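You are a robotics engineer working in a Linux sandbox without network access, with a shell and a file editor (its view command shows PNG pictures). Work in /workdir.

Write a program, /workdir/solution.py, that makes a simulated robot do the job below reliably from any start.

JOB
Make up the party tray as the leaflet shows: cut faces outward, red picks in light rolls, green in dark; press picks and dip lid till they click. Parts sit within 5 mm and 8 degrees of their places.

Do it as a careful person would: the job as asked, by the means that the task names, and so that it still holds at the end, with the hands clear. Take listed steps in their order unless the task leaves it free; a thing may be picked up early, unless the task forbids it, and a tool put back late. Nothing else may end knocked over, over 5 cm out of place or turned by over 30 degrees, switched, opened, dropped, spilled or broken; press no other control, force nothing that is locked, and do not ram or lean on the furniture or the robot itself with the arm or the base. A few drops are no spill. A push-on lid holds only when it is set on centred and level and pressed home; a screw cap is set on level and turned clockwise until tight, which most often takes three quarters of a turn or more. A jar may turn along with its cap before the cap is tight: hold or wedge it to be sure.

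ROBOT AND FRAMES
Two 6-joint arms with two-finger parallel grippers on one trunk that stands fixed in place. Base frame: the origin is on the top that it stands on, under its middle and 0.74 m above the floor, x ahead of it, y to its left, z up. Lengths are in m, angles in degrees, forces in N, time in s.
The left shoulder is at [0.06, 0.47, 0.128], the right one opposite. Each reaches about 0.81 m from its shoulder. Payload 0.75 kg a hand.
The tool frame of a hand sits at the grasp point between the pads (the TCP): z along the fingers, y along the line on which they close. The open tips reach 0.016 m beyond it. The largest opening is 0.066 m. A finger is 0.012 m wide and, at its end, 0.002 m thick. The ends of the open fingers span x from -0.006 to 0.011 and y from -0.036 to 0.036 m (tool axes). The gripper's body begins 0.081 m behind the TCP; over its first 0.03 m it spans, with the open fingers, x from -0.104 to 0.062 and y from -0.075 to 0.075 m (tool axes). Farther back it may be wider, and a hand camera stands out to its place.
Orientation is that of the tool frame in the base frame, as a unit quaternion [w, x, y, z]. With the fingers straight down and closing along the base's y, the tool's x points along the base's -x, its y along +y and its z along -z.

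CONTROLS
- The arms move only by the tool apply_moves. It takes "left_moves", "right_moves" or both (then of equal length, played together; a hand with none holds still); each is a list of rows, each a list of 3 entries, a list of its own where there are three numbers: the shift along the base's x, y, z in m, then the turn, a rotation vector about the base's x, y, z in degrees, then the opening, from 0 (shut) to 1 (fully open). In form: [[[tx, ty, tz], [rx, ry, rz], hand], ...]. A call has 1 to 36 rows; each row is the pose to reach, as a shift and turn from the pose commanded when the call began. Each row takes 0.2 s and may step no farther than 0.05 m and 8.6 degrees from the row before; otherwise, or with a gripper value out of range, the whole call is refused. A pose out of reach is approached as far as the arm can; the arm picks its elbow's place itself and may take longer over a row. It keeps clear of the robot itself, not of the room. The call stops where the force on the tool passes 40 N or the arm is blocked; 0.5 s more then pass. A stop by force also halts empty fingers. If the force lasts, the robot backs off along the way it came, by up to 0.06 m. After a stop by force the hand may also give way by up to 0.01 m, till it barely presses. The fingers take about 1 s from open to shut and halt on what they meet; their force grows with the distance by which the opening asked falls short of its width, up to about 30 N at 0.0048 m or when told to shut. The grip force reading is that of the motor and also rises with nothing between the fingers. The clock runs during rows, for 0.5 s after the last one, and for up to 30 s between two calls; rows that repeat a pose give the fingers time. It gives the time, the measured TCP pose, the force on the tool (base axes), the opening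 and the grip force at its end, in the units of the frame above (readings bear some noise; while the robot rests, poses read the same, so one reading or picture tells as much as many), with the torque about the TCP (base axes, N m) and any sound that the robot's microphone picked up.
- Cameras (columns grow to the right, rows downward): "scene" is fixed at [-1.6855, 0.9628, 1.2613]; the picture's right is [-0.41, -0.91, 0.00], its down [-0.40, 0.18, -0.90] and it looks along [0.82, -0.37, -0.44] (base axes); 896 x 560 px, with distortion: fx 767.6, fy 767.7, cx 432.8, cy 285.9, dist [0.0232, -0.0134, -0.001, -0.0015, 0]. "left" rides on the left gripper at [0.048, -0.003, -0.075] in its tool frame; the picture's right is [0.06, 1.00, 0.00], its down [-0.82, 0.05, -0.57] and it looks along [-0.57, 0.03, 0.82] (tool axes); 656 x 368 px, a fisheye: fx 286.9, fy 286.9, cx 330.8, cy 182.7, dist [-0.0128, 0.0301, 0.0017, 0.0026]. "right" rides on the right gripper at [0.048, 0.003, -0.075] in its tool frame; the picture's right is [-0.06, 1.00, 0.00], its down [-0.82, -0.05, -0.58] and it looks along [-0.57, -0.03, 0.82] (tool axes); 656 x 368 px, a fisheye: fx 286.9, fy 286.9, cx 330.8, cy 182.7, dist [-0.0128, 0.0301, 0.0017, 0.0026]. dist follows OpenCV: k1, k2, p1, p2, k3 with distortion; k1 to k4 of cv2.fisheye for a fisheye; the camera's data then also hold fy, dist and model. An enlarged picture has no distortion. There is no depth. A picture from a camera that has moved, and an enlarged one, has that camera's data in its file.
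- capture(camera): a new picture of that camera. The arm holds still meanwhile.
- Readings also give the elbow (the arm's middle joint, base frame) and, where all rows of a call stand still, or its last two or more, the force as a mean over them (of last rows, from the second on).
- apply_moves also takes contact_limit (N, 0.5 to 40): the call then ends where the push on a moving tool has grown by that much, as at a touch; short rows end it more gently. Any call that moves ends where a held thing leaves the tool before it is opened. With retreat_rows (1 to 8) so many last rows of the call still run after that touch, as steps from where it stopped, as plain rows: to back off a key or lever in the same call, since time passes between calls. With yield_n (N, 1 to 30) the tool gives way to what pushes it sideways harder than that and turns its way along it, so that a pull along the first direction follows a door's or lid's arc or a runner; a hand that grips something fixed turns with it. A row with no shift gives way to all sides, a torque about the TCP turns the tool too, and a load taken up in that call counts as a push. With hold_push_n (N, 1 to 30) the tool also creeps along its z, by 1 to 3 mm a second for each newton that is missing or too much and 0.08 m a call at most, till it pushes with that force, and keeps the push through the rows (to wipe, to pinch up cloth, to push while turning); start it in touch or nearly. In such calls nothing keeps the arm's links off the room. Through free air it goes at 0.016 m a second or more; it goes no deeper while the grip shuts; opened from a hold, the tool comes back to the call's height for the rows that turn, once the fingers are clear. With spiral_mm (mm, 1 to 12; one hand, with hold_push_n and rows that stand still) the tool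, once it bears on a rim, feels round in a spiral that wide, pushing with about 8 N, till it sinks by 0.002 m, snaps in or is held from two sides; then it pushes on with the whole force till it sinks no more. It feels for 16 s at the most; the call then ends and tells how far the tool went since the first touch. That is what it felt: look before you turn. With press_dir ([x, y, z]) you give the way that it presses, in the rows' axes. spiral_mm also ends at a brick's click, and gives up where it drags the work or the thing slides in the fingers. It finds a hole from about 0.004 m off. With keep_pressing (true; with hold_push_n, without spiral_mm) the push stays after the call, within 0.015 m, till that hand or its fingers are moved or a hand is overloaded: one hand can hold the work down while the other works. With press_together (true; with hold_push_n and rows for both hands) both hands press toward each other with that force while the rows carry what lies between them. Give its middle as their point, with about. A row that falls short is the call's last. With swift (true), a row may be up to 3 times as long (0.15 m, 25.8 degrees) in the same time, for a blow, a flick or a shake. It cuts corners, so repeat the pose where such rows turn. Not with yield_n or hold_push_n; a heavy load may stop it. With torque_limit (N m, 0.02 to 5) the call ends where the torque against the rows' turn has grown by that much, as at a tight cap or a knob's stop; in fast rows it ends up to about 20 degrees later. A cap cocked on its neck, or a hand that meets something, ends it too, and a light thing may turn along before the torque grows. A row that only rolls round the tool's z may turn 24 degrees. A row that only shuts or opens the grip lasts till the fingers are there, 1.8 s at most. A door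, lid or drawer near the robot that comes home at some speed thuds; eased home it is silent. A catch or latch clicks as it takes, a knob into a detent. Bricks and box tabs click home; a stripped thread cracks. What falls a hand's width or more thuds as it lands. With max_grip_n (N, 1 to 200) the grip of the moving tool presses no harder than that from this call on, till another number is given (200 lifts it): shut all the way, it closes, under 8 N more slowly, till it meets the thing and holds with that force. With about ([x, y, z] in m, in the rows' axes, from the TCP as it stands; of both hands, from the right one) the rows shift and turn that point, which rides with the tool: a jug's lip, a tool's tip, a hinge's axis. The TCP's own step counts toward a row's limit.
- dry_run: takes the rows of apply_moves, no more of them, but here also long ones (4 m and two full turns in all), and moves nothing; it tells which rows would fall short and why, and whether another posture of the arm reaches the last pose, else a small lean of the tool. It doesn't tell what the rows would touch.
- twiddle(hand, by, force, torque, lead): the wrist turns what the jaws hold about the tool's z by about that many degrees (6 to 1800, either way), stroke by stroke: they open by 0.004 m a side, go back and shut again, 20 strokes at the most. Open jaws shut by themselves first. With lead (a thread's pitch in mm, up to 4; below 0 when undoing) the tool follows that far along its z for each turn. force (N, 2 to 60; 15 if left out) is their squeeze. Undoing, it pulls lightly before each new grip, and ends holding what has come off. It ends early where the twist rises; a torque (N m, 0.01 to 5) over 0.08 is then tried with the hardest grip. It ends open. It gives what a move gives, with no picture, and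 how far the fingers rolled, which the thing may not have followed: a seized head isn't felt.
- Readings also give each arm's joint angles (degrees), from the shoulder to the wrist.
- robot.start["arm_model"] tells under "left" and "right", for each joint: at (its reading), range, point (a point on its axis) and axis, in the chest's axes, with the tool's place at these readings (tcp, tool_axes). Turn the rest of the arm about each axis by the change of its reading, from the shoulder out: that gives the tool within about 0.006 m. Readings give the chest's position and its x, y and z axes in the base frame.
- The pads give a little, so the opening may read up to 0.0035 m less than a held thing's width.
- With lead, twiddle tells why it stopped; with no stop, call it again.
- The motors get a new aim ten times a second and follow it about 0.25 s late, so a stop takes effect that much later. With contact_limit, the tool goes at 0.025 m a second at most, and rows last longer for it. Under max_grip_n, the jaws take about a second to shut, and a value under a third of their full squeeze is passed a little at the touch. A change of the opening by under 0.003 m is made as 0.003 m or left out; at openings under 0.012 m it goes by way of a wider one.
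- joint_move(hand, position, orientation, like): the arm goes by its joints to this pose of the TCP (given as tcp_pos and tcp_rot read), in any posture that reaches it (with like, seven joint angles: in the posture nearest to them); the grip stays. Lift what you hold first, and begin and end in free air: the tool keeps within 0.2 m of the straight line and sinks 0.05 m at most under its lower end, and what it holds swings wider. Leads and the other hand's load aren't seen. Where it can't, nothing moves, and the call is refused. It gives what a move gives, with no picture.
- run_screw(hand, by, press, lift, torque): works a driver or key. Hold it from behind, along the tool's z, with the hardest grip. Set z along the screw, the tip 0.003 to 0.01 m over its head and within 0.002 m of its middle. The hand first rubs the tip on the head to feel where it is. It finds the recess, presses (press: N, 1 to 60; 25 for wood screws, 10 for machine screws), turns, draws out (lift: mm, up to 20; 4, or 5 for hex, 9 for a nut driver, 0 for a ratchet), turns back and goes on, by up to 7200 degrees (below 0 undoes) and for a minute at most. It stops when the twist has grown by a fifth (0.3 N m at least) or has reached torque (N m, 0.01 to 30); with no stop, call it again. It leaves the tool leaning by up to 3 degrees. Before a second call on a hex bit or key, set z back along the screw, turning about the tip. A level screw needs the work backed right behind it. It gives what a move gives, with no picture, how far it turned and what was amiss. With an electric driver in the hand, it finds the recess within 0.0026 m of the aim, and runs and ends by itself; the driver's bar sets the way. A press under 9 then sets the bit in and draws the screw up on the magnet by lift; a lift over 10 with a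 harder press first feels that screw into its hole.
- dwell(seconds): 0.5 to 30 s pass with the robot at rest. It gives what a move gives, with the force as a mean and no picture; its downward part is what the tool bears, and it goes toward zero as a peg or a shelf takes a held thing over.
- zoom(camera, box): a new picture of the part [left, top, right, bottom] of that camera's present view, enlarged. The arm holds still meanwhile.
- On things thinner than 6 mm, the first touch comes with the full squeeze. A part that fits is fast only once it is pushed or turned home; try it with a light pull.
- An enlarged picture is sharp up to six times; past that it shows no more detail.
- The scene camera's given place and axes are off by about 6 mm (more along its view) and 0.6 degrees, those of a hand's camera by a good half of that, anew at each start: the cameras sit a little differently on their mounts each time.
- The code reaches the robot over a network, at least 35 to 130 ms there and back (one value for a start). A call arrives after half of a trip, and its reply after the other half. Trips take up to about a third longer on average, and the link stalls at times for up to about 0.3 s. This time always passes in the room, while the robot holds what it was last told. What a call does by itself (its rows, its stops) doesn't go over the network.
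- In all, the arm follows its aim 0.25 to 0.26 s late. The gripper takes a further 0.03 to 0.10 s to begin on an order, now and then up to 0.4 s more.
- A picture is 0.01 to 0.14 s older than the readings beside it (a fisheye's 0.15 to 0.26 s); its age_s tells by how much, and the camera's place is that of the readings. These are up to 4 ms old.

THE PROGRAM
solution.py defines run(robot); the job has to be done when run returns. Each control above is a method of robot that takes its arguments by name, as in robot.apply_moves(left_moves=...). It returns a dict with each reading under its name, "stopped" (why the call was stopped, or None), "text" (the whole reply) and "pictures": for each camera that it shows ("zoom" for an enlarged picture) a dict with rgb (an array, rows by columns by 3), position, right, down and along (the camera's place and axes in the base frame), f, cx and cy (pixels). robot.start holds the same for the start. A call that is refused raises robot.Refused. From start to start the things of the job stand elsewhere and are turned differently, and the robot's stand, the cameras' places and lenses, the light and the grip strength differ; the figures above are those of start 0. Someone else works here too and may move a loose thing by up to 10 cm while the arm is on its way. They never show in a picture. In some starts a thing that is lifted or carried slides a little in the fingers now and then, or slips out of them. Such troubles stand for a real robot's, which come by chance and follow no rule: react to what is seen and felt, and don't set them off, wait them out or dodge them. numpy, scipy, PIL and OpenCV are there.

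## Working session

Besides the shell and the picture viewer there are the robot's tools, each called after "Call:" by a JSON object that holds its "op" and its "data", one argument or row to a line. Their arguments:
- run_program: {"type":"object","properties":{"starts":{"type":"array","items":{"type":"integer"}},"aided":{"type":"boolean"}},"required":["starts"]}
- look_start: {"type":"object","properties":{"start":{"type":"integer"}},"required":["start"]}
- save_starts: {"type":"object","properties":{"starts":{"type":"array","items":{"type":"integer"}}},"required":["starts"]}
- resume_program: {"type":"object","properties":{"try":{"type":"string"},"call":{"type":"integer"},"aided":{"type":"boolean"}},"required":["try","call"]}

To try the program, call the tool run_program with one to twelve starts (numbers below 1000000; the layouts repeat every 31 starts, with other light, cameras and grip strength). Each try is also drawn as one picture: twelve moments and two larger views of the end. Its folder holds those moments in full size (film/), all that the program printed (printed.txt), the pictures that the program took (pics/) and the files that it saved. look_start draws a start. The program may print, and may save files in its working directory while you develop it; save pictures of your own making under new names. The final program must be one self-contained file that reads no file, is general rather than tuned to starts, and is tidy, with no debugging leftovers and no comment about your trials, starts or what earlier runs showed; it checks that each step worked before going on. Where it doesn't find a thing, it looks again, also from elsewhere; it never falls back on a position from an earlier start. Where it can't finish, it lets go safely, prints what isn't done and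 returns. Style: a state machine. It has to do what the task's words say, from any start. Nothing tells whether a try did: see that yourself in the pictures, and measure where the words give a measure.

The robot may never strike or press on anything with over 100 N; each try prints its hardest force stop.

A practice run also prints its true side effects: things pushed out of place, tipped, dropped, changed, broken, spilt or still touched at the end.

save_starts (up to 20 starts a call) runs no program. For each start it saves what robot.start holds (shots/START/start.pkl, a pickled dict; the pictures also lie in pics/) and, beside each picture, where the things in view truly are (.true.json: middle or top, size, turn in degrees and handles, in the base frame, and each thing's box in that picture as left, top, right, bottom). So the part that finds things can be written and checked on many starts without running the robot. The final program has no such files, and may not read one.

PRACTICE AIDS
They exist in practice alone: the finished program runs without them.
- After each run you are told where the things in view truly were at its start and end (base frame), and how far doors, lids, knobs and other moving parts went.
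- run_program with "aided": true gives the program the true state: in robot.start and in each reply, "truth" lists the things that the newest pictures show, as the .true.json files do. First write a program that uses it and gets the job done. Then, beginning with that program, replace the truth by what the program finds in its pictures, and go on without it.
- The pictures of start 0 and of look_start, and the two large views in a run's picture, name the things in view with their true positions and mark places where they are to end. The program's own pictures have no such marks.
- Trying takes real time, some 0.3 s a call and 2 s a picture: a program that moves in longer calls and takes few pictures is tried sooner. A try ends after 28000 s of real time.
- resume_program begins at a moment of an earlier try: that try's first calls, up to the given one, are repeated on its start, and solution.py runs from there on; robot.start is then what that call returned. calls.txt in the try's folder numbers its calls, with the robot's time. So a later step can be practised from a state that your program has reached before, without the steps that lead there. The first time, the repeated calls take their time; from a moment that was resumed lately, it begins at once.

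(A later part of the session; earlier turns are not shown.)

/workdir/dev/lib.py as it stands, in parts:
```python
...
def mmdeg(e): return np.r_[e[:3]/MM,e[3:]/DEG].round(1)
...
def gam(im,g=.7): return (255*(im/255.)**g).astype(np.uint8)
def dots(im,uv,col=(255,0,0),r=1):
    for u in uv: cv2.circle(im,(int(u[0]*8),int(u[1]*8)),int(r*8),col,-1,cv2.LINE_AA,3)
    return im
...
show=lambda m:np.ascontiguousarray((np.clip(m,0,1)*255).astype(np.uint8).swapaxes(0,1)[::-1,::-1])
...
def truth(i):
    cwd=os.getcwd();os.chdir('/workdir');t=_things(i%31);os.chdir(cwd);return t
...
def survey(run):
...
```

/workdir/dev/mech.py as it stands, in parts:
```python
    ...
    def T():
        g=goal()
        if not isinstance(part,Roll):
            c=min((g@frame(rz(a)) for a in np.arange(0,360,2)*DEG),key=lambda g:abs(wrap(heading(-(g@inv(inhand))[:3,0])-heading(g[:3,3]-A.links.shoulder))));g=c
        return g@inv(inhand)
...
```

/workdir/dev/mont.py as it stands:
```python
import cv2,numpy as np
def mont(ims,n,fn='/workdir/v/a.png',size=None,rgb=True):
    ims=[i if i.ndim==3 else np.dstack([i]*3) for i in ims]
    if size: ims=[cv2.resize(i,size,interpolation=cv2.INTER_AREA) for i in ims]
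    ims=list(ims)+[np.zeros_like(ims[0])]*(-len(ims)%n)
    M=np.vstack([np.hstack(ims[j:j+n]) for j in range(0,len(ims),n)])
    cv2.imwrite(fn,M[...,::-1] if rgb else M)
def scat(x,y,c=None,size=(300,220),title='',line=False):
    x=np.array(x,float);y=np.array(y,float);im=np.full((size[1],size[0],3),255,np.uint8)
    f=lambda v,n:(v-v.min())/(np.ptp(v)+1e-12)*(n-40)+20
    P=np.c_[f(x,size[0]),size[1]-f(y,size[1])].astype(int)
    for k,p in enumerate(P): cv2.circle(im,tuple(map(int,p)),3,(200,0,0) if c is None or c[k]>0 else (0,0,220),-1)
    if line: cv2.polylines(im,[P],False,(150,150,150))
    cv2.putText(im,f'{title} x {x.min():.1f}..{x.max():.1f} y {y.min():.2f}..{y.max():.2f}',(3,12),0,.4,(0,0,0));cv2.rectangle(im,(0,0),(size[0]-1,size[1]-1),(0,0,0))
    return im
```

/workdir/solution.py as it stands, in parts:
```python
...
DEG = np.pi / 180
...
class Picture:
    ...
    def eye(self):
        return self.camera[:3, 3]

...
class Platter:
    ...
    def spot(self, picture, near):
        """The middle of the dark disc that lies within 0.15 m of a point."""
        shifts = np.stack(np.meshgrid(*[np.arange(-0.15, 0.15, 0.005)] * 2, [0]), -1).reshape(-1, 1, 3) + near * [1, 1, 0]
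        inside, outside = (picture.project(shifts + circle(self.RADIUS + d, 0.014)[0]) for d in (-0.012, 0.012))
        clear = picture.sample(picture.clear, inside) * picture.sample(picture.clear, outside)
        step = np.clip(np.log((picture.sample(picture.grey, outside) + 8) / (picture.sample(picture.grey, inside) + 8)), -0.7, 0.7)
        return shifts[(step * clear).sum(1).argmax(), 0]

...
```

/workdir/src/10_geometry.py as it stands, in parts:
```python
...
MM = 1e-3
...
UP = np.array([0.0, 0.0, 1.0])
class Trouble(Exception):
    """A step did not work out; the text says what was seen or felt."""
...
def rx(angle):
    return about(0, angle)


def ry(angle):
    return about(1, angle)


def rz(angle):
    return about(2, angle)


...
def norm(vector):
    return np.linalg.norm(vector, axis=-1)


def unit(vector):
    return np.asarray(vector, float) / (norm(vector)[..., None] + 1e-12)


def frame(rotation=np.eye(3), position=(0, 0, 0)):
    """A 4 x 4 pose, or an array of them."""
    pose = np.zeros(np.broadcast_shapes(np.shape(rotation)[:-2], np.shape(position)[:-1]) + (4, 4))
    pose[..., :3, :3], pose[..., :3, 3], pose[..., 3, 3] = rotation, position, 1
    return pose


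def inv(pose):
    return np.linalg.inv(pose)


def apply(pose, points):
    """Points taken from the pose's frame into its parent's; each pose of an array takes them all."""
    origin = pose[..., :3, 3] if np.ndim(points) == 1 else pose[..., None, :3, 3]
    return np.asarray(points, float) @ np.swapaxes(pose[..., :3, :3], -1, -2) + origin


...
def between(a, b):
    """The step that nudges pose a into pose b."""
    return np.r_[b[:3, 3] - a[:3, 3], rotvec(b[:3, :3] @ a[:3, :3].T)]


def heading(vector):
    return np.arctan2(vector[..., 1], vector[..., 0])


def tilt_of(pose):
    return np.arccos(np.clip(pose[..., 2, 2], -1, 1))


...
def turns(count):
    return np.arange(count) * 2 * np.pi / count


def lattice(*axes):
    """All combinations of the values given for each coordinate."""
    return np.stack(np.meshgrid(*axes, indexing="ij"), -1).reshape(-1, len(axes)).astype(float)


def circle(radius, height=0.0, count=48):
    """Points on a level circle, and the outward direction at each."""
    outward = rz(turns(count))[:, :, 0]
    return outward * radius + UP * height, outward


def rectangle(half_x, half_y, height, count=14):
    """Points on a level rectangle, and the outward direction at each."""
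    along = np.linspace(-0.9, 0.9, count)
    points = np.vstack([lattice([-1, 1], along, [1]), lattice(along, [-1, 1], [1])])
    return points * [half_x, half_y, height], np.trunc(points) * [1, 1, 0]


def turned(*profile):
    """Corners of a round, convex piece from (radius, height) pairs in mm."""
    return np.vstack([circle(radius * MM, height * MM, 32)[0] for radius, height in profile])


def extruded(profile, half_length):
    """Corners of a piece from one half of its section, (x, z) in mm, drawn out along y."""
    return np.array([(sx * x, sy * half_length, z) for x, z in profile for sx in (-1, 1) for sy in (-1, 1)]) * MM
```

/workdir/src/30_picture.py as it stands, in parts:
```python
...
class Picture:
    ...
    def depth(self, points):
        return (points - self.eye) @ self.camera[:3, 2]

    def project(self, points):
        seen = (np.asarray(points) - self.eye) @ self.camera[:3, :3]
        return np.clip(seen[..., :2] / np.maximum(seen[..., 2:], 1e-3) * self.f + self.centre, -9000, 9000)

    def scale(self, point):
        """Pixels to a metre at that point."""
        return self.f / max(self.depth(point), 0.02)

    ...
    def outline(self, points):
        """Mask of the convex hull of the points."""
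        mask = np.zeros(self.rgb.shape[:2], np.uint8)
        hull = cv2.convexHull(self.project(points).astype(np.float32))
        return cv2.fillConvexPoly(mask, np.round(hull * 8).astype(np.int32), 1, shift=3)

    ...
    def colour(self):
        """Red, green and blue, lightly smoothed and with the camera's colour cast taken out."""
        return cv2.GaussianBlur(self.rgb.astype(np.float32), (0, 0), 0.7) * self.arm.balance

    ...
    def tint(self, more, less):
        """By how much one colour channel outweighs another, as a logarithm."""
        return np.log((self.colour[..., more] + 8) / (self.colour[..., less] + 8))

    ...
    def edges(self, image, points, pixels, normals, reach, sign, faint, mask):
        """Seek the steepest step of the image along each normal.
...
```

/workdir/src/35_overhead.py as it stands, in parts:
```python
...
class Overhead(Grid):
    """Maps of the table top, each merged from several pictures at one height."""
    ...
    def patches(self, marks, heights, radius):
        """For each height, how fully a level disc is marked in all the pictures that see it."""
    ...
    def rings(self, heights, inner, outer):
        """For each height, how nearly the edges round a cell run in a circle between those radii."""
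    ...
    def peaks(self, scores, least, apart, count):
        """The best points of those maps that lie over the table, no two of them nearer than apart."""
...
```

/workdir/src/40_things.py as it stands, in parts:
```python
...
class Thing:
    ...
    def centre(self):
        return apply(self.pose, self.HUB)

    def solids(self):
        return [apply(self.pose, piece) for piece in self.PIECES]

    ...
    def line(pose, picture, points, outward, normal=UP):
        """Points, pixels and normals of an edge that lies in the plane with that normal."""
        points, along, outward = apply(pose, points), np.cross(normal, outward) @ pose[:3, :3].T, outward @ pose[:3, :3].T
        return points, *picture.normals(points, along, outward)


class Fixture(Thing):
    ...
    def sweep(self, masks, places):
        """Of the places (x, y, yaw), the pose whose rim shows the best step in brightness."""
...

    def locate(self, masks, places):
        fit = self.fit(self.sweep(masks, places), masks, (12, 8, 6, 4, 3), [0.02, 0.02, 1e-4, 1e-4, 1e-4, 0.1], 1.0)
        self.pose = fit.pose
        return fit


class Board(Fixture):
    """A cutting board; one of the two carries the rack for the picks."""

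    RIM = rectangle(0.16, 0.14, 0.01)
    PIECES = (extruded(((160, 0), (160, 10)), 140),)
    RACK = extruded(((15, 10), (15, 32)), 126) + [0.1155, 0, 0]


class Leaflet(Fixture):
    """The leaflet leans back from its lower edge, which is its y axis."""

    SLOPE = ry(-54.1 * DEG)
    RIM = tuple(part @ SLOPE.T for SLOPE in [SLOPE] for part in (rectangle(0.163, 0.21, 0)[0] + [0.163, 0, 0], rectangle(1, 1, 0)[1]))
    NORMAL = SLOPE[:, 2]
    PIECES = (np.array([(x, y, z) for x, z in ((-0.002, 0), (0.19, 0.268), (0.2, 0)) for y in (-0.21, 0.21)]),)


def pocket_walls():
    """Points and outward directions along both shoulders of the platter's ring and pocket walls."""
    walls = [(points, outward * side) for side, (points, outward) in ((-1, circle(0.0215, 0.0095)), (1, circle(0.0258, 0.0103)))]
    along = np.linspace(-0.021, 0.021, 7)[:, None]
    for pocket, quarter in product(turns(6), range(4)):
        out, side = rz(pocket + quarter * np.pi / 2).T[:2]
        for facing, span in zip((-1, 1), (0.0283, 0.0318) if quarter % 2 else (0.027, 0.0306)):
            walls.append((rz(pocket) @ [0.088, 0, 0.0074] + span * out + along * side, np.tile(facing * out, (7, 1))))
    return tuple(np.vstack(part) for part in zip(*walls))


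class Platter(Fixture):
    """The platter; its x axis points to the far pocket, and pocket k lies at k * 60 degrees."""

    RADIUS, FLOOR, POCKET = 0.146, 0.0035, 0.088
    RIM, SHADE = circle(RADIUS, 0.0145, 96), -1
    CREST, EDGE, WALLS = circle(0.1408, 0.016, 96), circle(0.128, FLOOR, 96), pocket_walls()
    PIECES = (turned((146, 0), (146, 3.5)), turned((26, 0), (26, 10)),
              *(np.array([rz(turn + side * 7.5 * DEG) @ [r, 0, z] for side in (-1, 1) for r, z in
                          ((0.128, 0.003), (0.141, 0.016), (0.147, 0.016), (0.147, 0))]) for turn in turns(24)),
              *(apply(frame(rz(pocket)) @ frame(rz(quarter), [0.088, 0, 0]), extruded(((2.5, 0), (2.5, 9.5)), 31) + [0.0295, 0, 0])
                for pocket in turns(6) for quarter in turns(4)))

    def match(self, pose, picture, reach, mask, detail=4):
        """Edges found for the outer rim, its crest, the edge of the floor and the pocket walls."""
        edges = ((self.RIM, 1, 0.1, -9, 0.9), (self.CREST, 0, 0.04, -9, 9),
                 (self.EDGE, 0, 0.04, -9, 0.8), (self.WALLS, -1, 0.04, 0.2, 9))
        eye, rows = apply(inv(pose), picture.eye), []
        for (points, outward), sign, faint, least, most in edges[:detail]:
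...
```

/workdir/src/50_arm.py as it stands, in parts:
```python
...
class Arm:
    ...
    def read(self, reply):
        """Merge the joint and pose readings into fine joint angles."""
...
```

View /workdir/v/a.png

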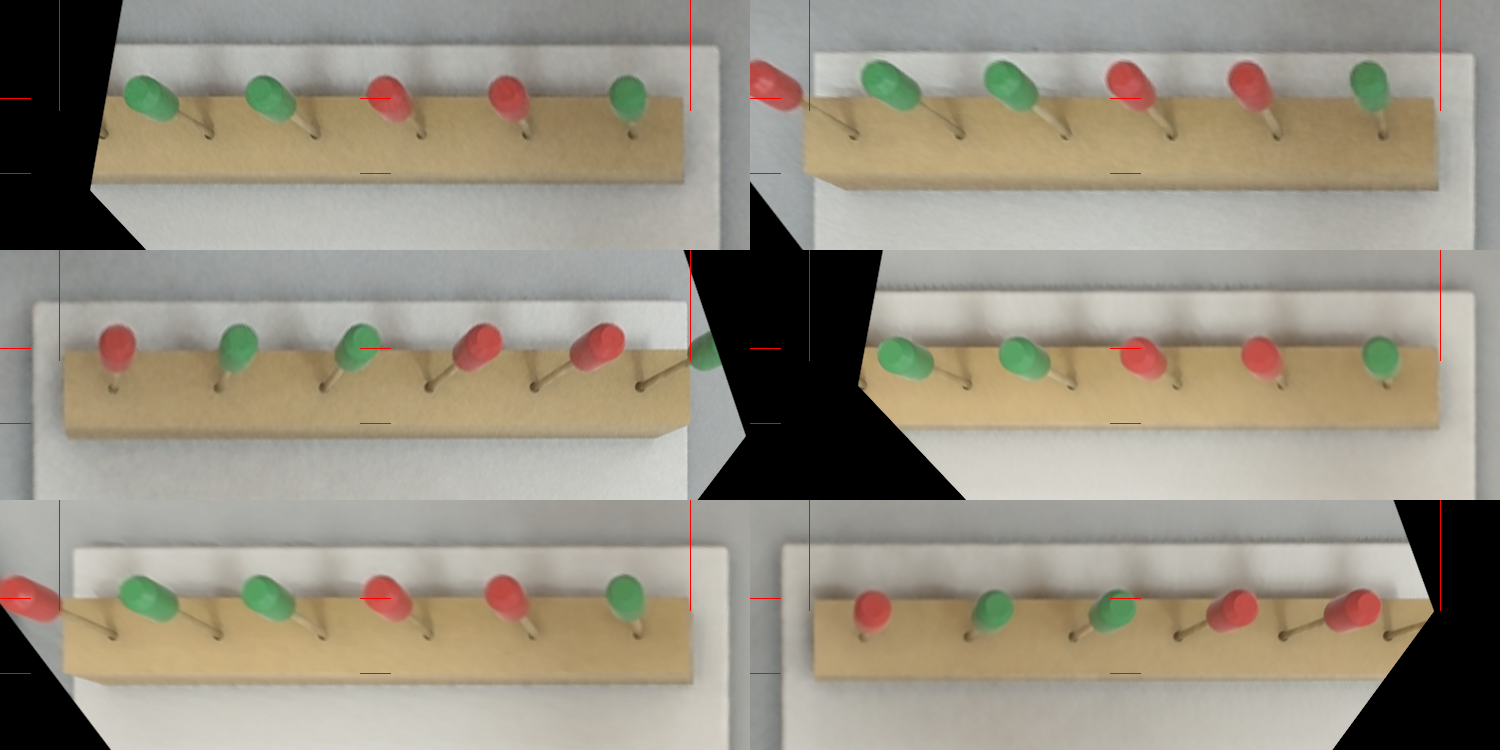

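View /workdir/v/b.png

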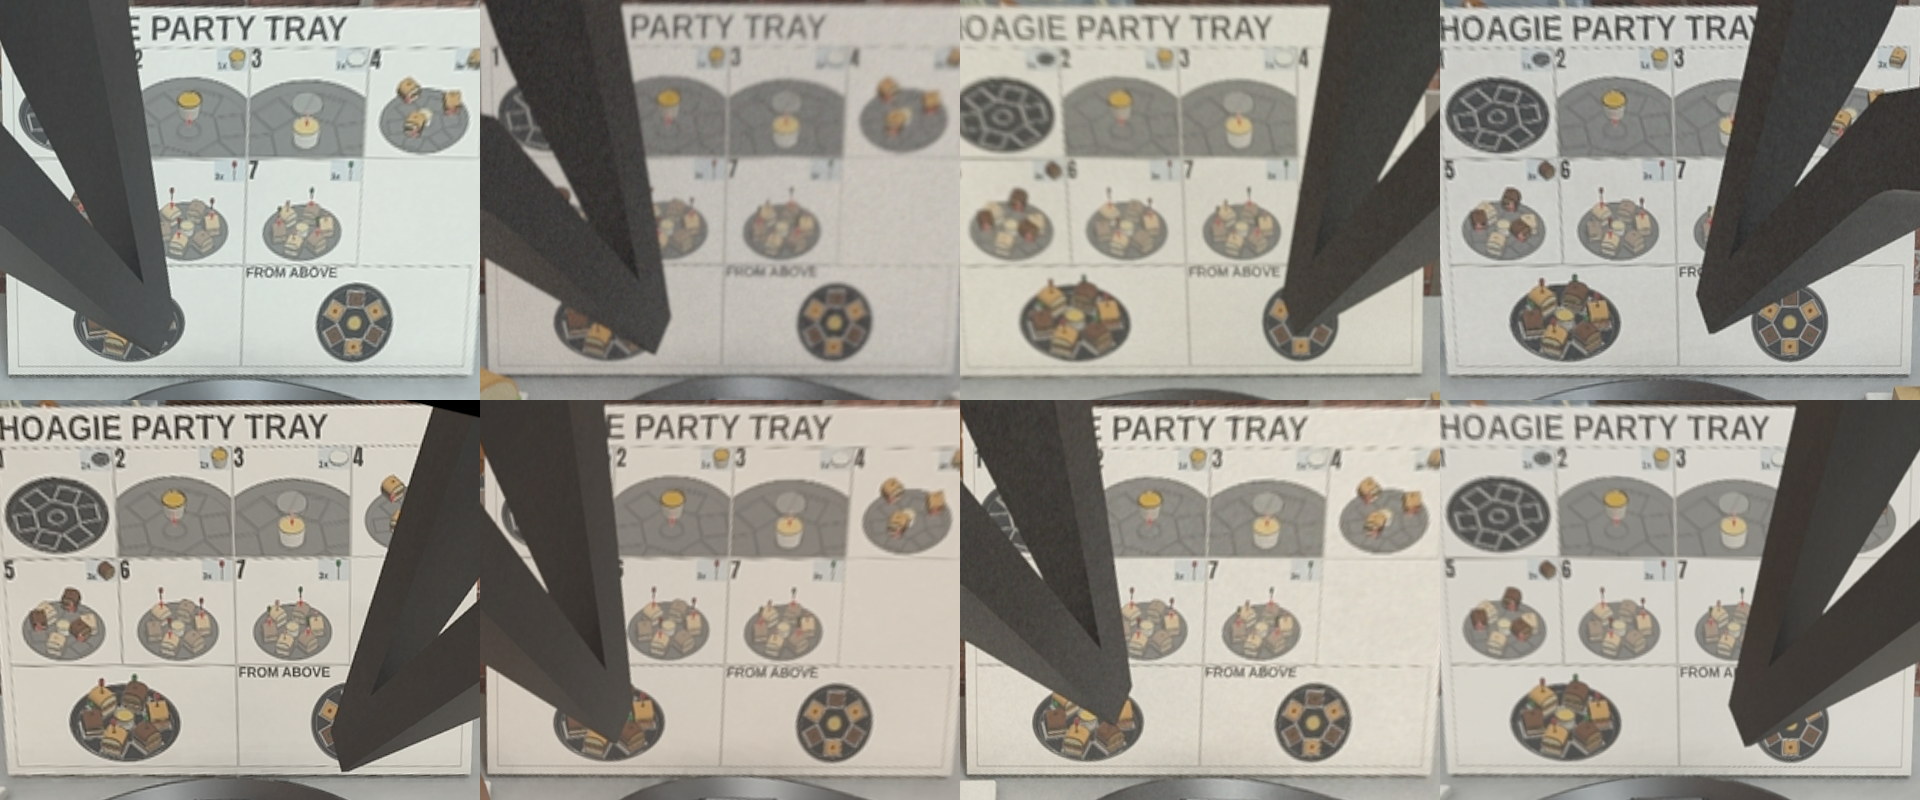

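```bash
cd /workdir && cat > dev/t2.py <<'E'
exec(open('/workdir/dev/lib.py').read())
for i in(0,1,6,8,12,16,23,26):
    arms,pics,pl=survey(f'013_start{i}');M={p:p.clear for p in pics};th=Leaflet('f');th.locate(M,lattice(np.arange(.5,.62,.008),np.arange(-.15,.15,.008),np.arange(-6,7,3)*DEG))
    f=th.fit(th.pose,M,(25,18,12,8,6,4,3),[.02,.02,.01,1e-4,.2,.1],1.);print(f.share,f.count,mmdeg(between(np.eye(4),f.pose)),apply(f.pose,Leaflet.SLOPE@[.326,0,0]))
E
python3 dev/t2.py
```

```text
0.8367346938775511 205 [548.9 -14.    6.1  -0.    0.1   0.7] [ 0.741 -0.012  0.27 ]
0.8373983739837398 206 [551.5  -0.1   6.    0.   -0.3  -0. ] [ 0.741 -0.     0.271]
0.8097165991902834 200 [553.2  44.2   6.9  -0.    0.2   0.3] [0.745 0.045 0.27 ]
0.8419117647058824 229 [556.8 -12.9   6.5   0.    0.1  -0.2] [ 0.748 -0.013  0.27 ]
0.8594377510040161 214 [551.4  -8.9   6.3  -0.    0.1   1.2] [ 0.743 -0.005  0.27 ]
0.8269230769230769 215 [557.1 -54.4   6.4  -0.    0.1   0.5] [ 0.749 -0.053  0.27 ]
0.996031746031746 251 [557.7 -58.3   4.8   0.   -5.8   0.1] [ 0.721 -0.058  0.287]
0.8461538461538461 220 [555.1 -14.9   6.    0.    0.   -0.6] [ 0.746 -0.017  0.27 ]
```

```bash
cd /workdir && python3 - <<'E'
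s=open('src/40_things.py').read()
a=s.index('    def locate(self');b=s.index('def pocket_walls')
s=s[:a]+'''    def locate(self, masks, places):
        """Find the thing at one of the places; gives the share of its rim that was seen."""
        fit = self.fit(self.sweep(masks, places), masks, (12, 8, 6, 4, 3), [0.02, 0.02, 1e-4, 1e-4, 1e-4, 0.1], 1.0)
        self.pose = fit.pose
        return fit.share


class Board(Fixture):
    RIM = rectangle(0.16, 0.14, [0, 0, 0.01])
    PIECES = (block((-160, 160), (-140, 140), (0, 10)),)


class RackBoard(Board):
    """The cutting board that carries the rack for the picks."""

    RACK = rectangle(0.015, 0.125, [0.1155, 0, 0.032])
    RIM = np.vstack([Board.RIM[0], RACK[0]]), np.vstack([Board.RIM[1], -RACK[1]])
    PIECES = (*Board.PIECES, block((100.5, 130.5), (-125, 125), (10, 32)))


class Leaflet(Fixture):
    """The leaflet leans back from its lower edge, which is its y axis."""

    RIM = rectangle(0.15, 0.21, [0.075, 0, 0.135], ry(-60 * DEG))
    NORMAL = ry(-60 * DEG)[:, 2]
    PIECES = (np.vstack([block((-1, 195), (-210, 210), (0, 6)), block((149, 155), (-210, 210), (266,))]),)


'''+s[b:]
s=s.replace("extruded(((2.5, 0), (2.5, 9.5)), 31) + [0.0295, 0, 0])","block((27, 32), (-31, 31), (0, 9.5)))")
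open('src/40_things.py','w').write(s)
s=open('src/10_geometry.py').read()
a=s.index('def rectangle');b=s.index('def turned')
s=s[:a]+'''def rectangle(half_x, half_y, middle, rotation=np.eye(3)):
    """Points on the sides of a rectangle, and the outward direction at each."""
    ends, sides = (np.linspace(-0.9, 0.9, int(half / 0.01) + 1) for half in (half_y, half_x))
    points = np.vstack([lattice([-1, 1], ends, [0]), lattice(sides, [-1, 1], [0])])
    return (points * [half_x, half_y, 0]) @ rotation.T + middle, np.trunc(points) @ rotation.T


def block(*spans):
    """Corners of a box from its spans in mm."""
    return lattice(*spans) * MM


'''+s[b:]
open('src/10_geometry.py','w').write(s)
E
cat > src/45_parts.py <<'E'
# ------------------------------------------------------------------- parts

def ramp(image, low, high):
    return np.clip((image - low) / (high - low), 0, 1)


class Part(Thing):
    """A loose thing; its pose has the origin in the middle of its underside, with z up.

    RESTS are the ways in which it can lie, upright first, each with the number of turns on the
    table that look different. SPINS are the turns about its own z that leave it the same.
    """

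    RESTS = ((np.eye(3), 1),)
    SPINS = turns(24)
    SURE = 0.55

    def __init__(self, name):
        super().__init__(name)
        self.corners = np.vstack(self.PIECES)
        self.squash = np.eye(4)

    def resting(self, rotation, spot):
        """The pose in which the part, turned so, lies on a level floor with its hub over the spot."""
        return frame(rotation, spot - rotation @ self.HUB * [1, 1, 0] - UP * (self.corners @ rotation[2]).min())

    def guesses(self, spot):
        """Poses with the hub at the spot, for each way to lie and each turn."""
        for rest, count in self.RESTS:
            for turn in turns(count) * (0.5 if len(self.SPINS) == 2 and tilt_of(rest) == 0 else 1):
                yield frame(rz(turn) @ rest, spot - rz(turn) @ rest @ self.HUB)

    def spread(self, shift, height, tilt, turn):
        """A spread for a fit; a round part is never turned about its own axis."""
        return [shift, shift, height, tilt, tilt, turn if len(self.SPINS) == 2 else 1e-4]

    def contour(self, pose, picture, count):
        return picture.contour([apply(pose, piece) for piece in self.PIECES], count)

    @staticmethod
    def faces(pose, picture, point, normal):
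        """How squarely a face is turned to the camera: 1 head on, 0 edge on."""
        return unit(picture.eye - apply(pose, point)) @ pose[:3, :3] @ normal

    def coloured(self, pose, masks):
        """Whether what lies at that pose has this part's colour."""
        return True

    @staticmethod
    def mean_over(points, masks, image):
        """The mean of an image of each picture over the points that the masks show."""
        shown = [(picture.read(image(picture), points), picture.read(mask, points)) for picture, mask in masks.items()]
        return sum((values * seen).sum() for values, seen in shown) / max(sum(int(seen.sum()) for _, seen in shown), 1)


class Roll(Part):
    """A sandwich portion: crust along x, cut faces along y, a hole in its top."""

    HEIGHT, HUB = 0.056, UP * 0.028
    SPINS = turns(2)
    RESTS = ((np.eye(3), 6), (ry(np.pi / 2), 12), (rx(np.pi / 2), 12), (rx(np.pi), 6))
    CRUMB = ((25.6, 36), (25, 39.3), (23.1, 43.8), (19.9, 47.5), (15, 50.4), (7.8, 52), (0, 52.4))
    PIECES = (extruded(((20, 0), (24, 2.2), (26.8, 8), (28.1, 17), (28.1, 33.5), (27.1, 40), (25, 45.3), (21.5, 49.9),
                        (16.2, 53.4), (8.5, 55.5), (0, 56)), 24.5),)

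    def spots(self, overhead):
        maps = overhead.patches(lambda picture: ramp(picture.tint(0, 2), 0.22, 0.42), [0.045], 0.02)
        return [spot - UP * 0.011 for spot in overhead.peaks(maps, 0.5, 0.04, 14)]

    def coloured(self, pose, masks):
        crown = apply(pose, block((-13, -9, 9, 13), (-16, -8, 8, 16), (54.5,)))
        views = {picture: mask for picture, mask in masks.items() if self.faces(pose, picture, UP * self.HEIGHT, UP) > 0.15}
        if not views:
            crown, views = apply(pose, block((-13, -9, 9, 13), (-16, -8, 8, 16), (0,))), masks
        warm, yellow = (self.mean_over(crown, views, lambda picture: picture.tint(more, 2)) for more in (0, 1))
        self.tone = warm, yellow
        return warm > 0.3 and (yellow > 0.57 * warm) == (self.name == "light roll")

    def match(self, pose, picture, reach, mask):
        pose = pose @ self.squash
        rows = [picture.edges(picture.colour, *self.contour(pose, picture, 70), reach, 0, 0.05, mask)]
        near = min(reach, 3 * MM * picture.scale(pose[:3, 3]))
        if self.faces(pose, picture, UP * self.HEIGHT, UP) > 0.4:
            rows.append(picture.edges(picture.grey, *self.line(pose, picture, *circle(0.0046, 0.0559, 12)), near, 1, 0.015, mask))
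        for side in (-1, 1):
            if self.faces(pose, picture, [0, side * 0.025, 0.045], [0, side, 0]) > 0.2:
                arc = extruded(self.CRUMB, 24.4)[1::2] * [1, side, 1]
                arc = np.vstack([arc[::2], arc[-3::-2]])
                outward = np.cross(unit(np.diff(arc, axis=0)), [0, 1, 0])
                seen = self.line(pose, picture, (arc[1:] + arc[:-1]) / 2, outward, np.array([0, 1, 0]))
                rows.append(picture.edges(picture.grey, *seen, near, -1, 0.02, mask))
            if self.faces(pose, picture, [side * 0.028, 0, 0.034], [side, 0, 0.1]) > 0.1:
                lettuce = block([side * 28.2], np.linspace(-22, 22, 10), [33.8])
                seen = self.line(pose, picture, lettuce, UP, np.array([1, 0, 0]))
                rows.append(picture.edges(picture.green, *seen, near, -1, 0.04, mask))
        return np.vstack(rows)


class Cup(Part):
    HEIGHT, HUB = 0.040, UP * 0.022
    RESTS = ((np.eye(3), 1), (ry(81 * DEG), 10))
    PIECES = (turned((20.1, 0), (25.1, 32)), turned((25.9, 32.3), (25.9, 39.5), (25.4, 40)))

    def spots(self, overhead):
        dip = overhead.patches(lambda picture: ramp(picture.tint(1, 2), 0.8, 1.1), [0.04], 0.016)
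        return ([spot - UP * 0.012 for spot in overhead.peaks(dip, 0.2, 0.04, 3)]
                + list(overhead.peaks(overhead.rings([0.027], 0.018, 0.032), 0.08, 0.04, 4)))

    def match(self, pose, picture, reach, mask):
        rows = [picture.edges(picture.colour, *self.contour(pose, picture, 50), reach, 0, 0.03, mask)]
        if self.faces(pose, picture, UP * self.HEIGHT, UP) > 0.2:
            rows.append(picture.edges(picture.blue, *self.line(pose, picture, *circle(0.0235, self.HEIGHT, 50)), reach, 1, 0.05, mask))
        return np.vstack(rows)


class Lid(Part):
    HEIGHT, HUB = 0.010, UP * 0.005
    PIECES = (turned((29, 0), (28.8, 9), (28, 10)),)

    def spots(self, overhead):
        return list(overhead.peaks(overhead.rings([0.006, 0.014, 0.024, 0.036, 0.048], 0.025, 0.032), 0.08, 0.04, 6))

    def match(self, pose, picture, reach, mask):
        return picture.edges(picture.colour, *self.contour(pose, picture, 80), reach, 0, 0.012, mask)


class Pick(Part):
    HEIGHT, HUB = 0.072, UP * 0.0628
    RESTS = ((np.eye(3), 1), (ry(85 * DEG), 20))
    PIECES = (turned((3.2, 53), (6.3, 56.7), (6.3, 69), (3.7, 72)), turned((0.5, 0), (1.4, 5), (1.4, 53)))

    def marks(self, picture):
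        return ramp(picture.tint(0, 1), 0.6, 0.9) if self.name == "red pick" else ramp(picture.tint(1, 0), 0.3, 0.55)

    def spots(self, overhead):
        return list(overhead.peaks(overhead.patches(self.marks, np.arange(0.007, 0.125, 0.011), 0.005), 0.3, 0.02, 8))

    def coloured(self, pose, masks):
        return self.mean_over(apply(pose, block((-2, 2), (-2, 2), (60, 66))), masks, self.marks) > 0.4

    def match(self, pose, picture, reach, mask):
        points, pixels, normals = self.contour(pose, picture, 50)
        stuck_in = tilt_of(pose) < 20 * DEG and not isinstance(self.base, Arm)
        shown = apply(inv(pose), points)[:, 2] > (0.033 if stuck_in else -1)
        return picture.edges(picture.colour, points[shown], pixels[shown], normals[shown], reach, 0, 0.04, mask)


E
cat > src/60_table.py <<'E'
# --------------------------------------------------------------- the table

class Table:
    """What is known of the things on the table; a part that has not been found has no pose."""

    def __init__(self):
        self.platter = Platter("platter")
        self.rack, self.board, self.leaflet = RackBoard("board with the picks"), Board("board"), Leaflet("leaflet")
        self.parts = [Cup("dip cup"), Lid("dip lid")] + [kind(name) for kind, name in (
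            (Roll, "light roll"), (Roll, "dark roll"), (Pick, "red pick"), (Pick, "green pick")) for _ in range(3)]

    @property
    def found(self):
        return [part for part in self.parts if part.local is not None]

    def mask(self, picture, thing=None):
        """What the picture may show of a thing: all but the fingers and the parts in front of it."""
        hidden = np.zeros_like(picture.clear)
        for part in self.found:
            behind = isinstance(thing, Part) and part.base is not thing and (
                norm(part.centre - picture.eye) > norm(thing.centre - picture.eye))
            if part is not thing and not behind and picture.depth(part.centre) > 0.04:
                for solid in part.solids():
                    hidden |= picture.outline(solid)
        return picture.clear & (cv2.dilate(hidden, np.ones((7, 7))) == 0)

    def masks(self, pictures, thing=None):
        return {picture: self.mask(picture, thing) for picture in pictures}

    @staticmethod
    def best_views(pictures, spot, count=4):
        """The pictures that show most of what lies round a spot."""
        ring = spot + circle(0.025, 0, 8)[0]
        worth = {picture: picture.read(picture.clear, ring).mean() ** 2 / norm(spot - picture.eye) for picture in pictures}
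        return [picture for picture in sorted(worth, key=worth.get)[::-1][:count] if worth[picture] > 0.8]

    def find_fixtures(self, pictures):
        masks, step = self.masks(pictures), 0.008
        places = lattice(np.arange(0.26, 0.45, step), np.arange(0.18, 0.46, step), np.arange(-15, 16, 3) * DEG)
        shares = [self.rack.locate(masks, np.vstack([places, places * [1, -1, 1]]))]
        shares.append(self.board.locate(masks, places * [1, -np.sign(self.rack.centre[1]), 1]))
        shares.append(self.leaflet.locate(masks, lattice(np.arange(0.5, 0.64, step), np.arange(-0.16, 0.16, step), np.arange(-9, 10, 3) * DEG)))
        if min(shares) < 0.4:
            raise Trouble("the boards and the leaflet are not all seen")

    def polish(self, part, pictures):
        """Fit a part closely, near where it is thought to be."""
        masks = self.masks(self.best_views(pictures, part.centre), part)
        fit = part.fit(part.pose, masks, (6, 4, 3, 2.5, 2), part.spread(0.005, 0.004, 0.1, 0.15), 0.8)
        fit.right = fit.share > part.SURE and part.coloured(fit.pose, masks)
        return fit

    def explain(self, part, spot, pictures):
        """The pose in which the part best explains what is seen at a spot."""
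        guesses = list(part.guesses(spot))
        part.pose = guesses[0]
        masks = self.masks(self.best_views(pictures, spot, 3), part)
        spread = part.spread(0.012, 0.007, 0.3, 0.4)
        fits = sorted((part.fit(guess, masks, (14, 9, 6, 4), spread, 1.0) for guess in guesses), key=lambda fit: -fit.share)
        polished = []
        for fit in fits[:4]:
            part.pose = fit.pose
            polished.append(self.polish(part, pictures))
        part.pose = None
        return max(polished, key=lambda fit: fit.share)

    def is_free(self, part, pose):
        """Whether a part could be at that pose without being inside another."""
        hub = apply(pose, part.HUB)
        return all(norm(hub - other.centre) > (0.01 if isinstance(part, Pick) or isinstance(other, Pick) else 0.016)
                   for other in self.found if other is not part)

    def search(self, name, pictures):
        """Look everywhere for the missing parts of that name."""
        missing = [part for part in self.parts if part.name == name and part.local is None]
        spots = missing[0].spots(Overhead(self.masks(pictures))) if missing else []
        fits = sorted((self.explain(missing[0], spot, pictures) for spot in spots), key=lambda fit: -fit.share)
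        self.log=[(name,spot,fit) for spot,fit in zip(spots,fits)]
        for fit in fits:
            if missing and fit.right and self.is_free(missing[0], fit.pose):
                missing.pop().pose = fit.pose


E
cat > dev/t3.py <<'E'
exec(open('/workdir/dev/lib.py').read())
ims=[]
NM={'ham':'light roll','tur':'dark roll','hon':'dip cup','dip':'dip lid','bea':'pick'}
for i in map(int,sys.argv[1:]):
    arms,pics,pl=survey(f'013_start{i}');T=Table();T.platter=pl;t=time.time();T.find_fixtures(pics);print('START',i,round(time.time()-t,1),mmdeg(between(np.eye(4),T.rack.pose))[[0,1,5]])
    tr=truth(i);sh=(pl.centre-[x for x in tr if 'platter' in x['name']][0]['centre'])*[1,1,0]
    for name in('red pick','green pick','light roll','dark roll','dip cup','dip lid'):
        t=time.time();T.search(name,pics);print(name,round(time.time()-t,1),'s',[(round(f.share,2),f.count,int(f.right),round(tilt_of(f.pose)/DEG)) for _,_,f in T.log])
    for p in T.parts:
        if p.local is None: print('   MISSING',p.name);continue
        f=T.polish(p,pics);c=apply(f.pose,[0,0,p.HEIGHT/2])
        m=min((x for x in tr if NM.get(x['name'][:3],'-') in p.name),key=lambda x:norm(x['centre']+sh-c),default=None)
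        if m and norm(m['centre']+sh-c)<.02: print('   ',p.name,round(f.share,2),((c-m['centre']-sh)*1e3).round(1),round(tilt_of(f.pose)/DEG),m['tilt'],round((heading(f.pose[:3,0])/DEG-m['yaw']+90)%180-90,1) if 'roll' in p.name else '',np.round(getattr(p,'tone',0),2))
        else: print('   ',p.name,round(f.share,2),'at',c,round(tilt_of(f.pose)/DEG))
E
python3 dev/t3.py 0 8
```

```text
START 0 3.3 [ 325.2 -332.2    3.8]
red pick 2.7 s [(0.92, 194, 1, 2), (0.91, 181, 1, 1), (0.88, 189, 1, 2), (0.74, 213, 1, 88), (0.66, 190, 1, 103), (0.48, 140, 0, 73)]
green pick 3.3 s [(0.96, 169, 1, 2), (0.91, 183, 1, 7), (0.9, 181, 1, 3), (0.74, 172, 1, 95), (0.73, 141, 1, 94), (0.71, 189, 0, 86), (0.54, 159, 0, 56), (0.51, 99, 0, 7)]
light roll 9.2 s [(0.99, 372, 1, 0), (0.9, 352, 1, 1), (0.88, 293, 1, 2), (0.83, 317, 0, 4), (0.81, 287, 1, 92), (0.74, 242, 0, 172), (0.55, 147, 1, 86), (0.54, 150, 0, 92), (0.53, 116, 0, 156), (0.52, 143, 0, 93), (0.5, 153, 0, 9), (0.45, 127, 0, 96), (0.32, 81, 0, 104), (0.3, 55, 0, 103)]
dark roll 9.5 s [(0.83, 317, 1, 4), (0.81, 287, 0, 92), (0.74, 242, 1, 172), (0.55, 147, 0, 86), (0.54, 150, 0, 92), (0.53, 116, 0, 156), (0.52, 143, 0, 93), (0.5, 153, 0, 9), (0.45, 127, 0, 96), (0.44, 182, 0, 13), (0.34, 81, 0, 91), (0.32, 81, 0, 104), (0.3, 108, 0, 99), (0.3, 55, 0, 103)]
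dip cup 1.4 s [(1.0, 83, 1, 84), (0.97, 57, 1, 81), (0.96, 296, 1, 0), (0.82, 84, 1, 93), (0.66, 128, 1, 73)]
dip lid 0.8 s [(0.97, 100, 1, 8), (0.95, 126, 1, 1), (0.95, 102, 1, 11), (0.95, 141, 1, 5), (0.8, 257, 1, 24), (0.77, 246, 1, 4)]
    dip cup 0.99 at [0.498 0.477 0.013] 85
    dip lid 0.99 at [0.41  0.497 0.006] 9
    light roll 0.88 [-2.6 -0.7 -0.2] 2 0 -0.2 [0.68 0.42]
    light roll 0.9 [ 0.5  0.8 -2.4] 1 0 1.8 [0.68 0.44]
    light roll 0.99 [-1.2 -1.5 -0.2] 0 0 0.5 [0.65 0.41]
   MISSING dark roll
    dark roll 0.75 [-1.1  1.3 -4.5] 172 16 1.6 [0.51 0.22]
    dark roll 0.83 [-2.7  3.3 -0.6] 4 12 1.8 [0.47 0.19]
    red pick 0.87 at [ 0.443 -0.346  0.048] 2
    red pick 0.92 [ 2.3  0.6 -0.3] 1 2  0
    red pick 0.93 [3.7 2.6 1.6] 2 2  0
    green pick 0.94 [3.5 2.8 2.6] 3 2  0
    green pick 0.9 [11.4  3.5 -6.8] 7 2  0
    green pick 0.96 [3.7 1.2 2.5] 3 2  0
START 8 3.2 [ 359.4 -313.4   -0.2]
red pick 3.5 s [(0.96, 202, 1, 2), (0.96, 191, 1, 3), (0.96, 206, 1, 3), (0.78, 227, 1, 80), (0.77, 161, 1, 4), (0.74, 219, 1, 80), (0.62, 126, 0, 11), (0.54, 117, 0, 4)]
green pick 3.5 s [(0.99, 214, 1, 3), (0.97, 207, 1, 3), (0.84, 173, 1, 6), (0.77, 117, 1, 97), (0.77, 183, 1, 96), (0.74, 177, 1, 96), (0.61, 127, 1, 2), (0.52, 153, 0, 77)]
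light roll 9.0 s [(0.99, 365, 0, 1), (0.95, 326, 1, 1), (0.94, 359, 1, 4), (0.93, 280, 1, 14), (0.92, 349, 0, 2), (0.74, 238, 1, 86), (0.66, 221, 1, 69), (0.55, 165, 1, 21), (0.49, 136, 0, 89), (0.47, 140, 0, 161), (0.46, 120, 0, 19), (0.45, 145, 0, 29), (0.42, 66, 0, 13), (0.42, 109, 0, 92)]
dark roll 8.9 s [(0.99, 365, 1, 1), (0.92, 349, 1, 2), (0.74, 238, 0, 86), (0.66, 221, 0, 69), (0.63, 232, 0, 57), (0.55, 165, 0, 21), (0.49, 136, 0, 89), (0.46, 120, 0, 19), (0.45, 145, 0, 29), (0.44, 114, 0, 109), (0.42, 66, 0, 13), (0.42, 109, 0, 92), (0.41, 67, 0, 109), (0.38, 131, 0, 101)]
dip cup 1.2 s [(0.9, 93, 1, 84), (0.9, 80, 1, 79), (0.88, 77, 1, 86), (0.67, 228, 1, 65)]
dip lid 0.8 s [(1.0, 129, 1, 4), (0.98, 314, 1, 13), (0.95, 105, 1, 5), (0.94, 103, 1, 15), (0.9, 63, 1, 6), (0.78, 250, 1, 20)]
    dip cup 0.92 at [0.415 0.438 0.024] 86
    dip lid 1.0 at [0.602 0.286 0.002] 4
    light roll 0.93 [ 0.1  1.  -0.7] 14 14 -0.5 [0.7  0.44]
    light roll 0.92 [-0.2 -0.2  0.3] 4 0 -0.1 [0.71 0.45]
    light roll 0.94 [-0.1  0.6 -1.4] 1 0 -0.5 [0.65 0.41]
   MISSING dark roll
    dark roll 0.9 [ 0.5 -0.2 -0.2] 2 0 -0.3 [0.52 0.22]
    dark roll 0.99 [ 0.5  1.1 -1.3] 1 0 -0.1 [0.46 0.2 ]
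    red pick 0.97 [-0.5  0.3  2.7] 3 2  0
    red pick 0.86 [0.9 1.1 1.1] 4 2  0
    red pick 0.97 [-0.9  0.3  2.4] 3 2  0
    green pick 0.92 [1.8 0.5 1.2] 6 2  0
    green pick 0.97 [0.6 1.3 2.5] 4 2  0
    green pick 0.99 [-2.   2.3  3.5] 3 2  0
```

```bash
cd /workdir && cat > dev/t4.py <<'E'
exec(open('/workdir/dev/lib.py').read())
def crop(p,part,pose,mask=None,half=.06,size=260):
    im=gam(p.rgb).copy();c=p.project(apply(pose,part.HUB));r=half*p.scale(apply(pose,part.HUB));k=size/(2*r)
    im=cv2.warpAffine(im,np.array([[k,0,size/2-k*c[0]],[0,k,size/2-k*c[1]]]),(size,size),flags=cv2.INTER_CUBIC)
    rows=part.match(pose,p,3*p.f/380,p.clear if mask is None else mask);px=p.project(rows[:,:3]);ok=(rows[:,7]>0)&(np.abs(((px-rows[:,3:5])*rows[:,5:7]).sum(1))<1.6)
    dots(im,(px[ok]-c)*k+size/2,(0,255,255),1.2);dots(im,(px[~ok]-c)*k+size/2,(255,0,255),1.2);return im
if __name__=='__main__':
  ims=[]
  for i,js in((0,(1,3,5)),(8,None)):
    arms,pics,pl=survey(f'013_start{i}');T=Table();T.platter=pl;r=T.parts[5];sp=r.spots(Overhead(T.masks(pics)))
    tr=truth(i);sh=(pl.centre-[x for x in tr if 'platter' in x['name']][0]['centre'])*[1,1,0]
    for t in [t for t in tr if 'turkey' in t['name']]:
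        s=min(sp,key=lambda s:norm(s-t['centre']));print(((s-t['centre']-sh)*1e3).round(),t['tilt'])
        f=T.explain(r,s,pics);V=T.best_views(pics,s);print(f.share,tilt_of(f.pose)/DEG,len(V))
        ims+=[crop(p,r,f.pose) for p in V]+[np.zeros((260,260,3),np.uint8)]*(4-len(V))
  mont(ims,8)
E
python3 dev/t4.py
```

```text
[-11.  -2.   0.] 16
0.7446153846153846 171.61612231329795 4
[12.  2. -4.] 0
0.8061797752808989 92.09857422037942 4
[5. 6. 0.] 12
0.8342105263157895 3.5808128464895317 4
[-11.  -6.   1.] 21
0.7391304347826086 86.47582416741272 4
[-16.   6.   6.] 0
0.9184210526315789 2.0949912402334667 4
[-5.  8. -4.] 0
0.9864864864864865 0.8319286418127322 4
```

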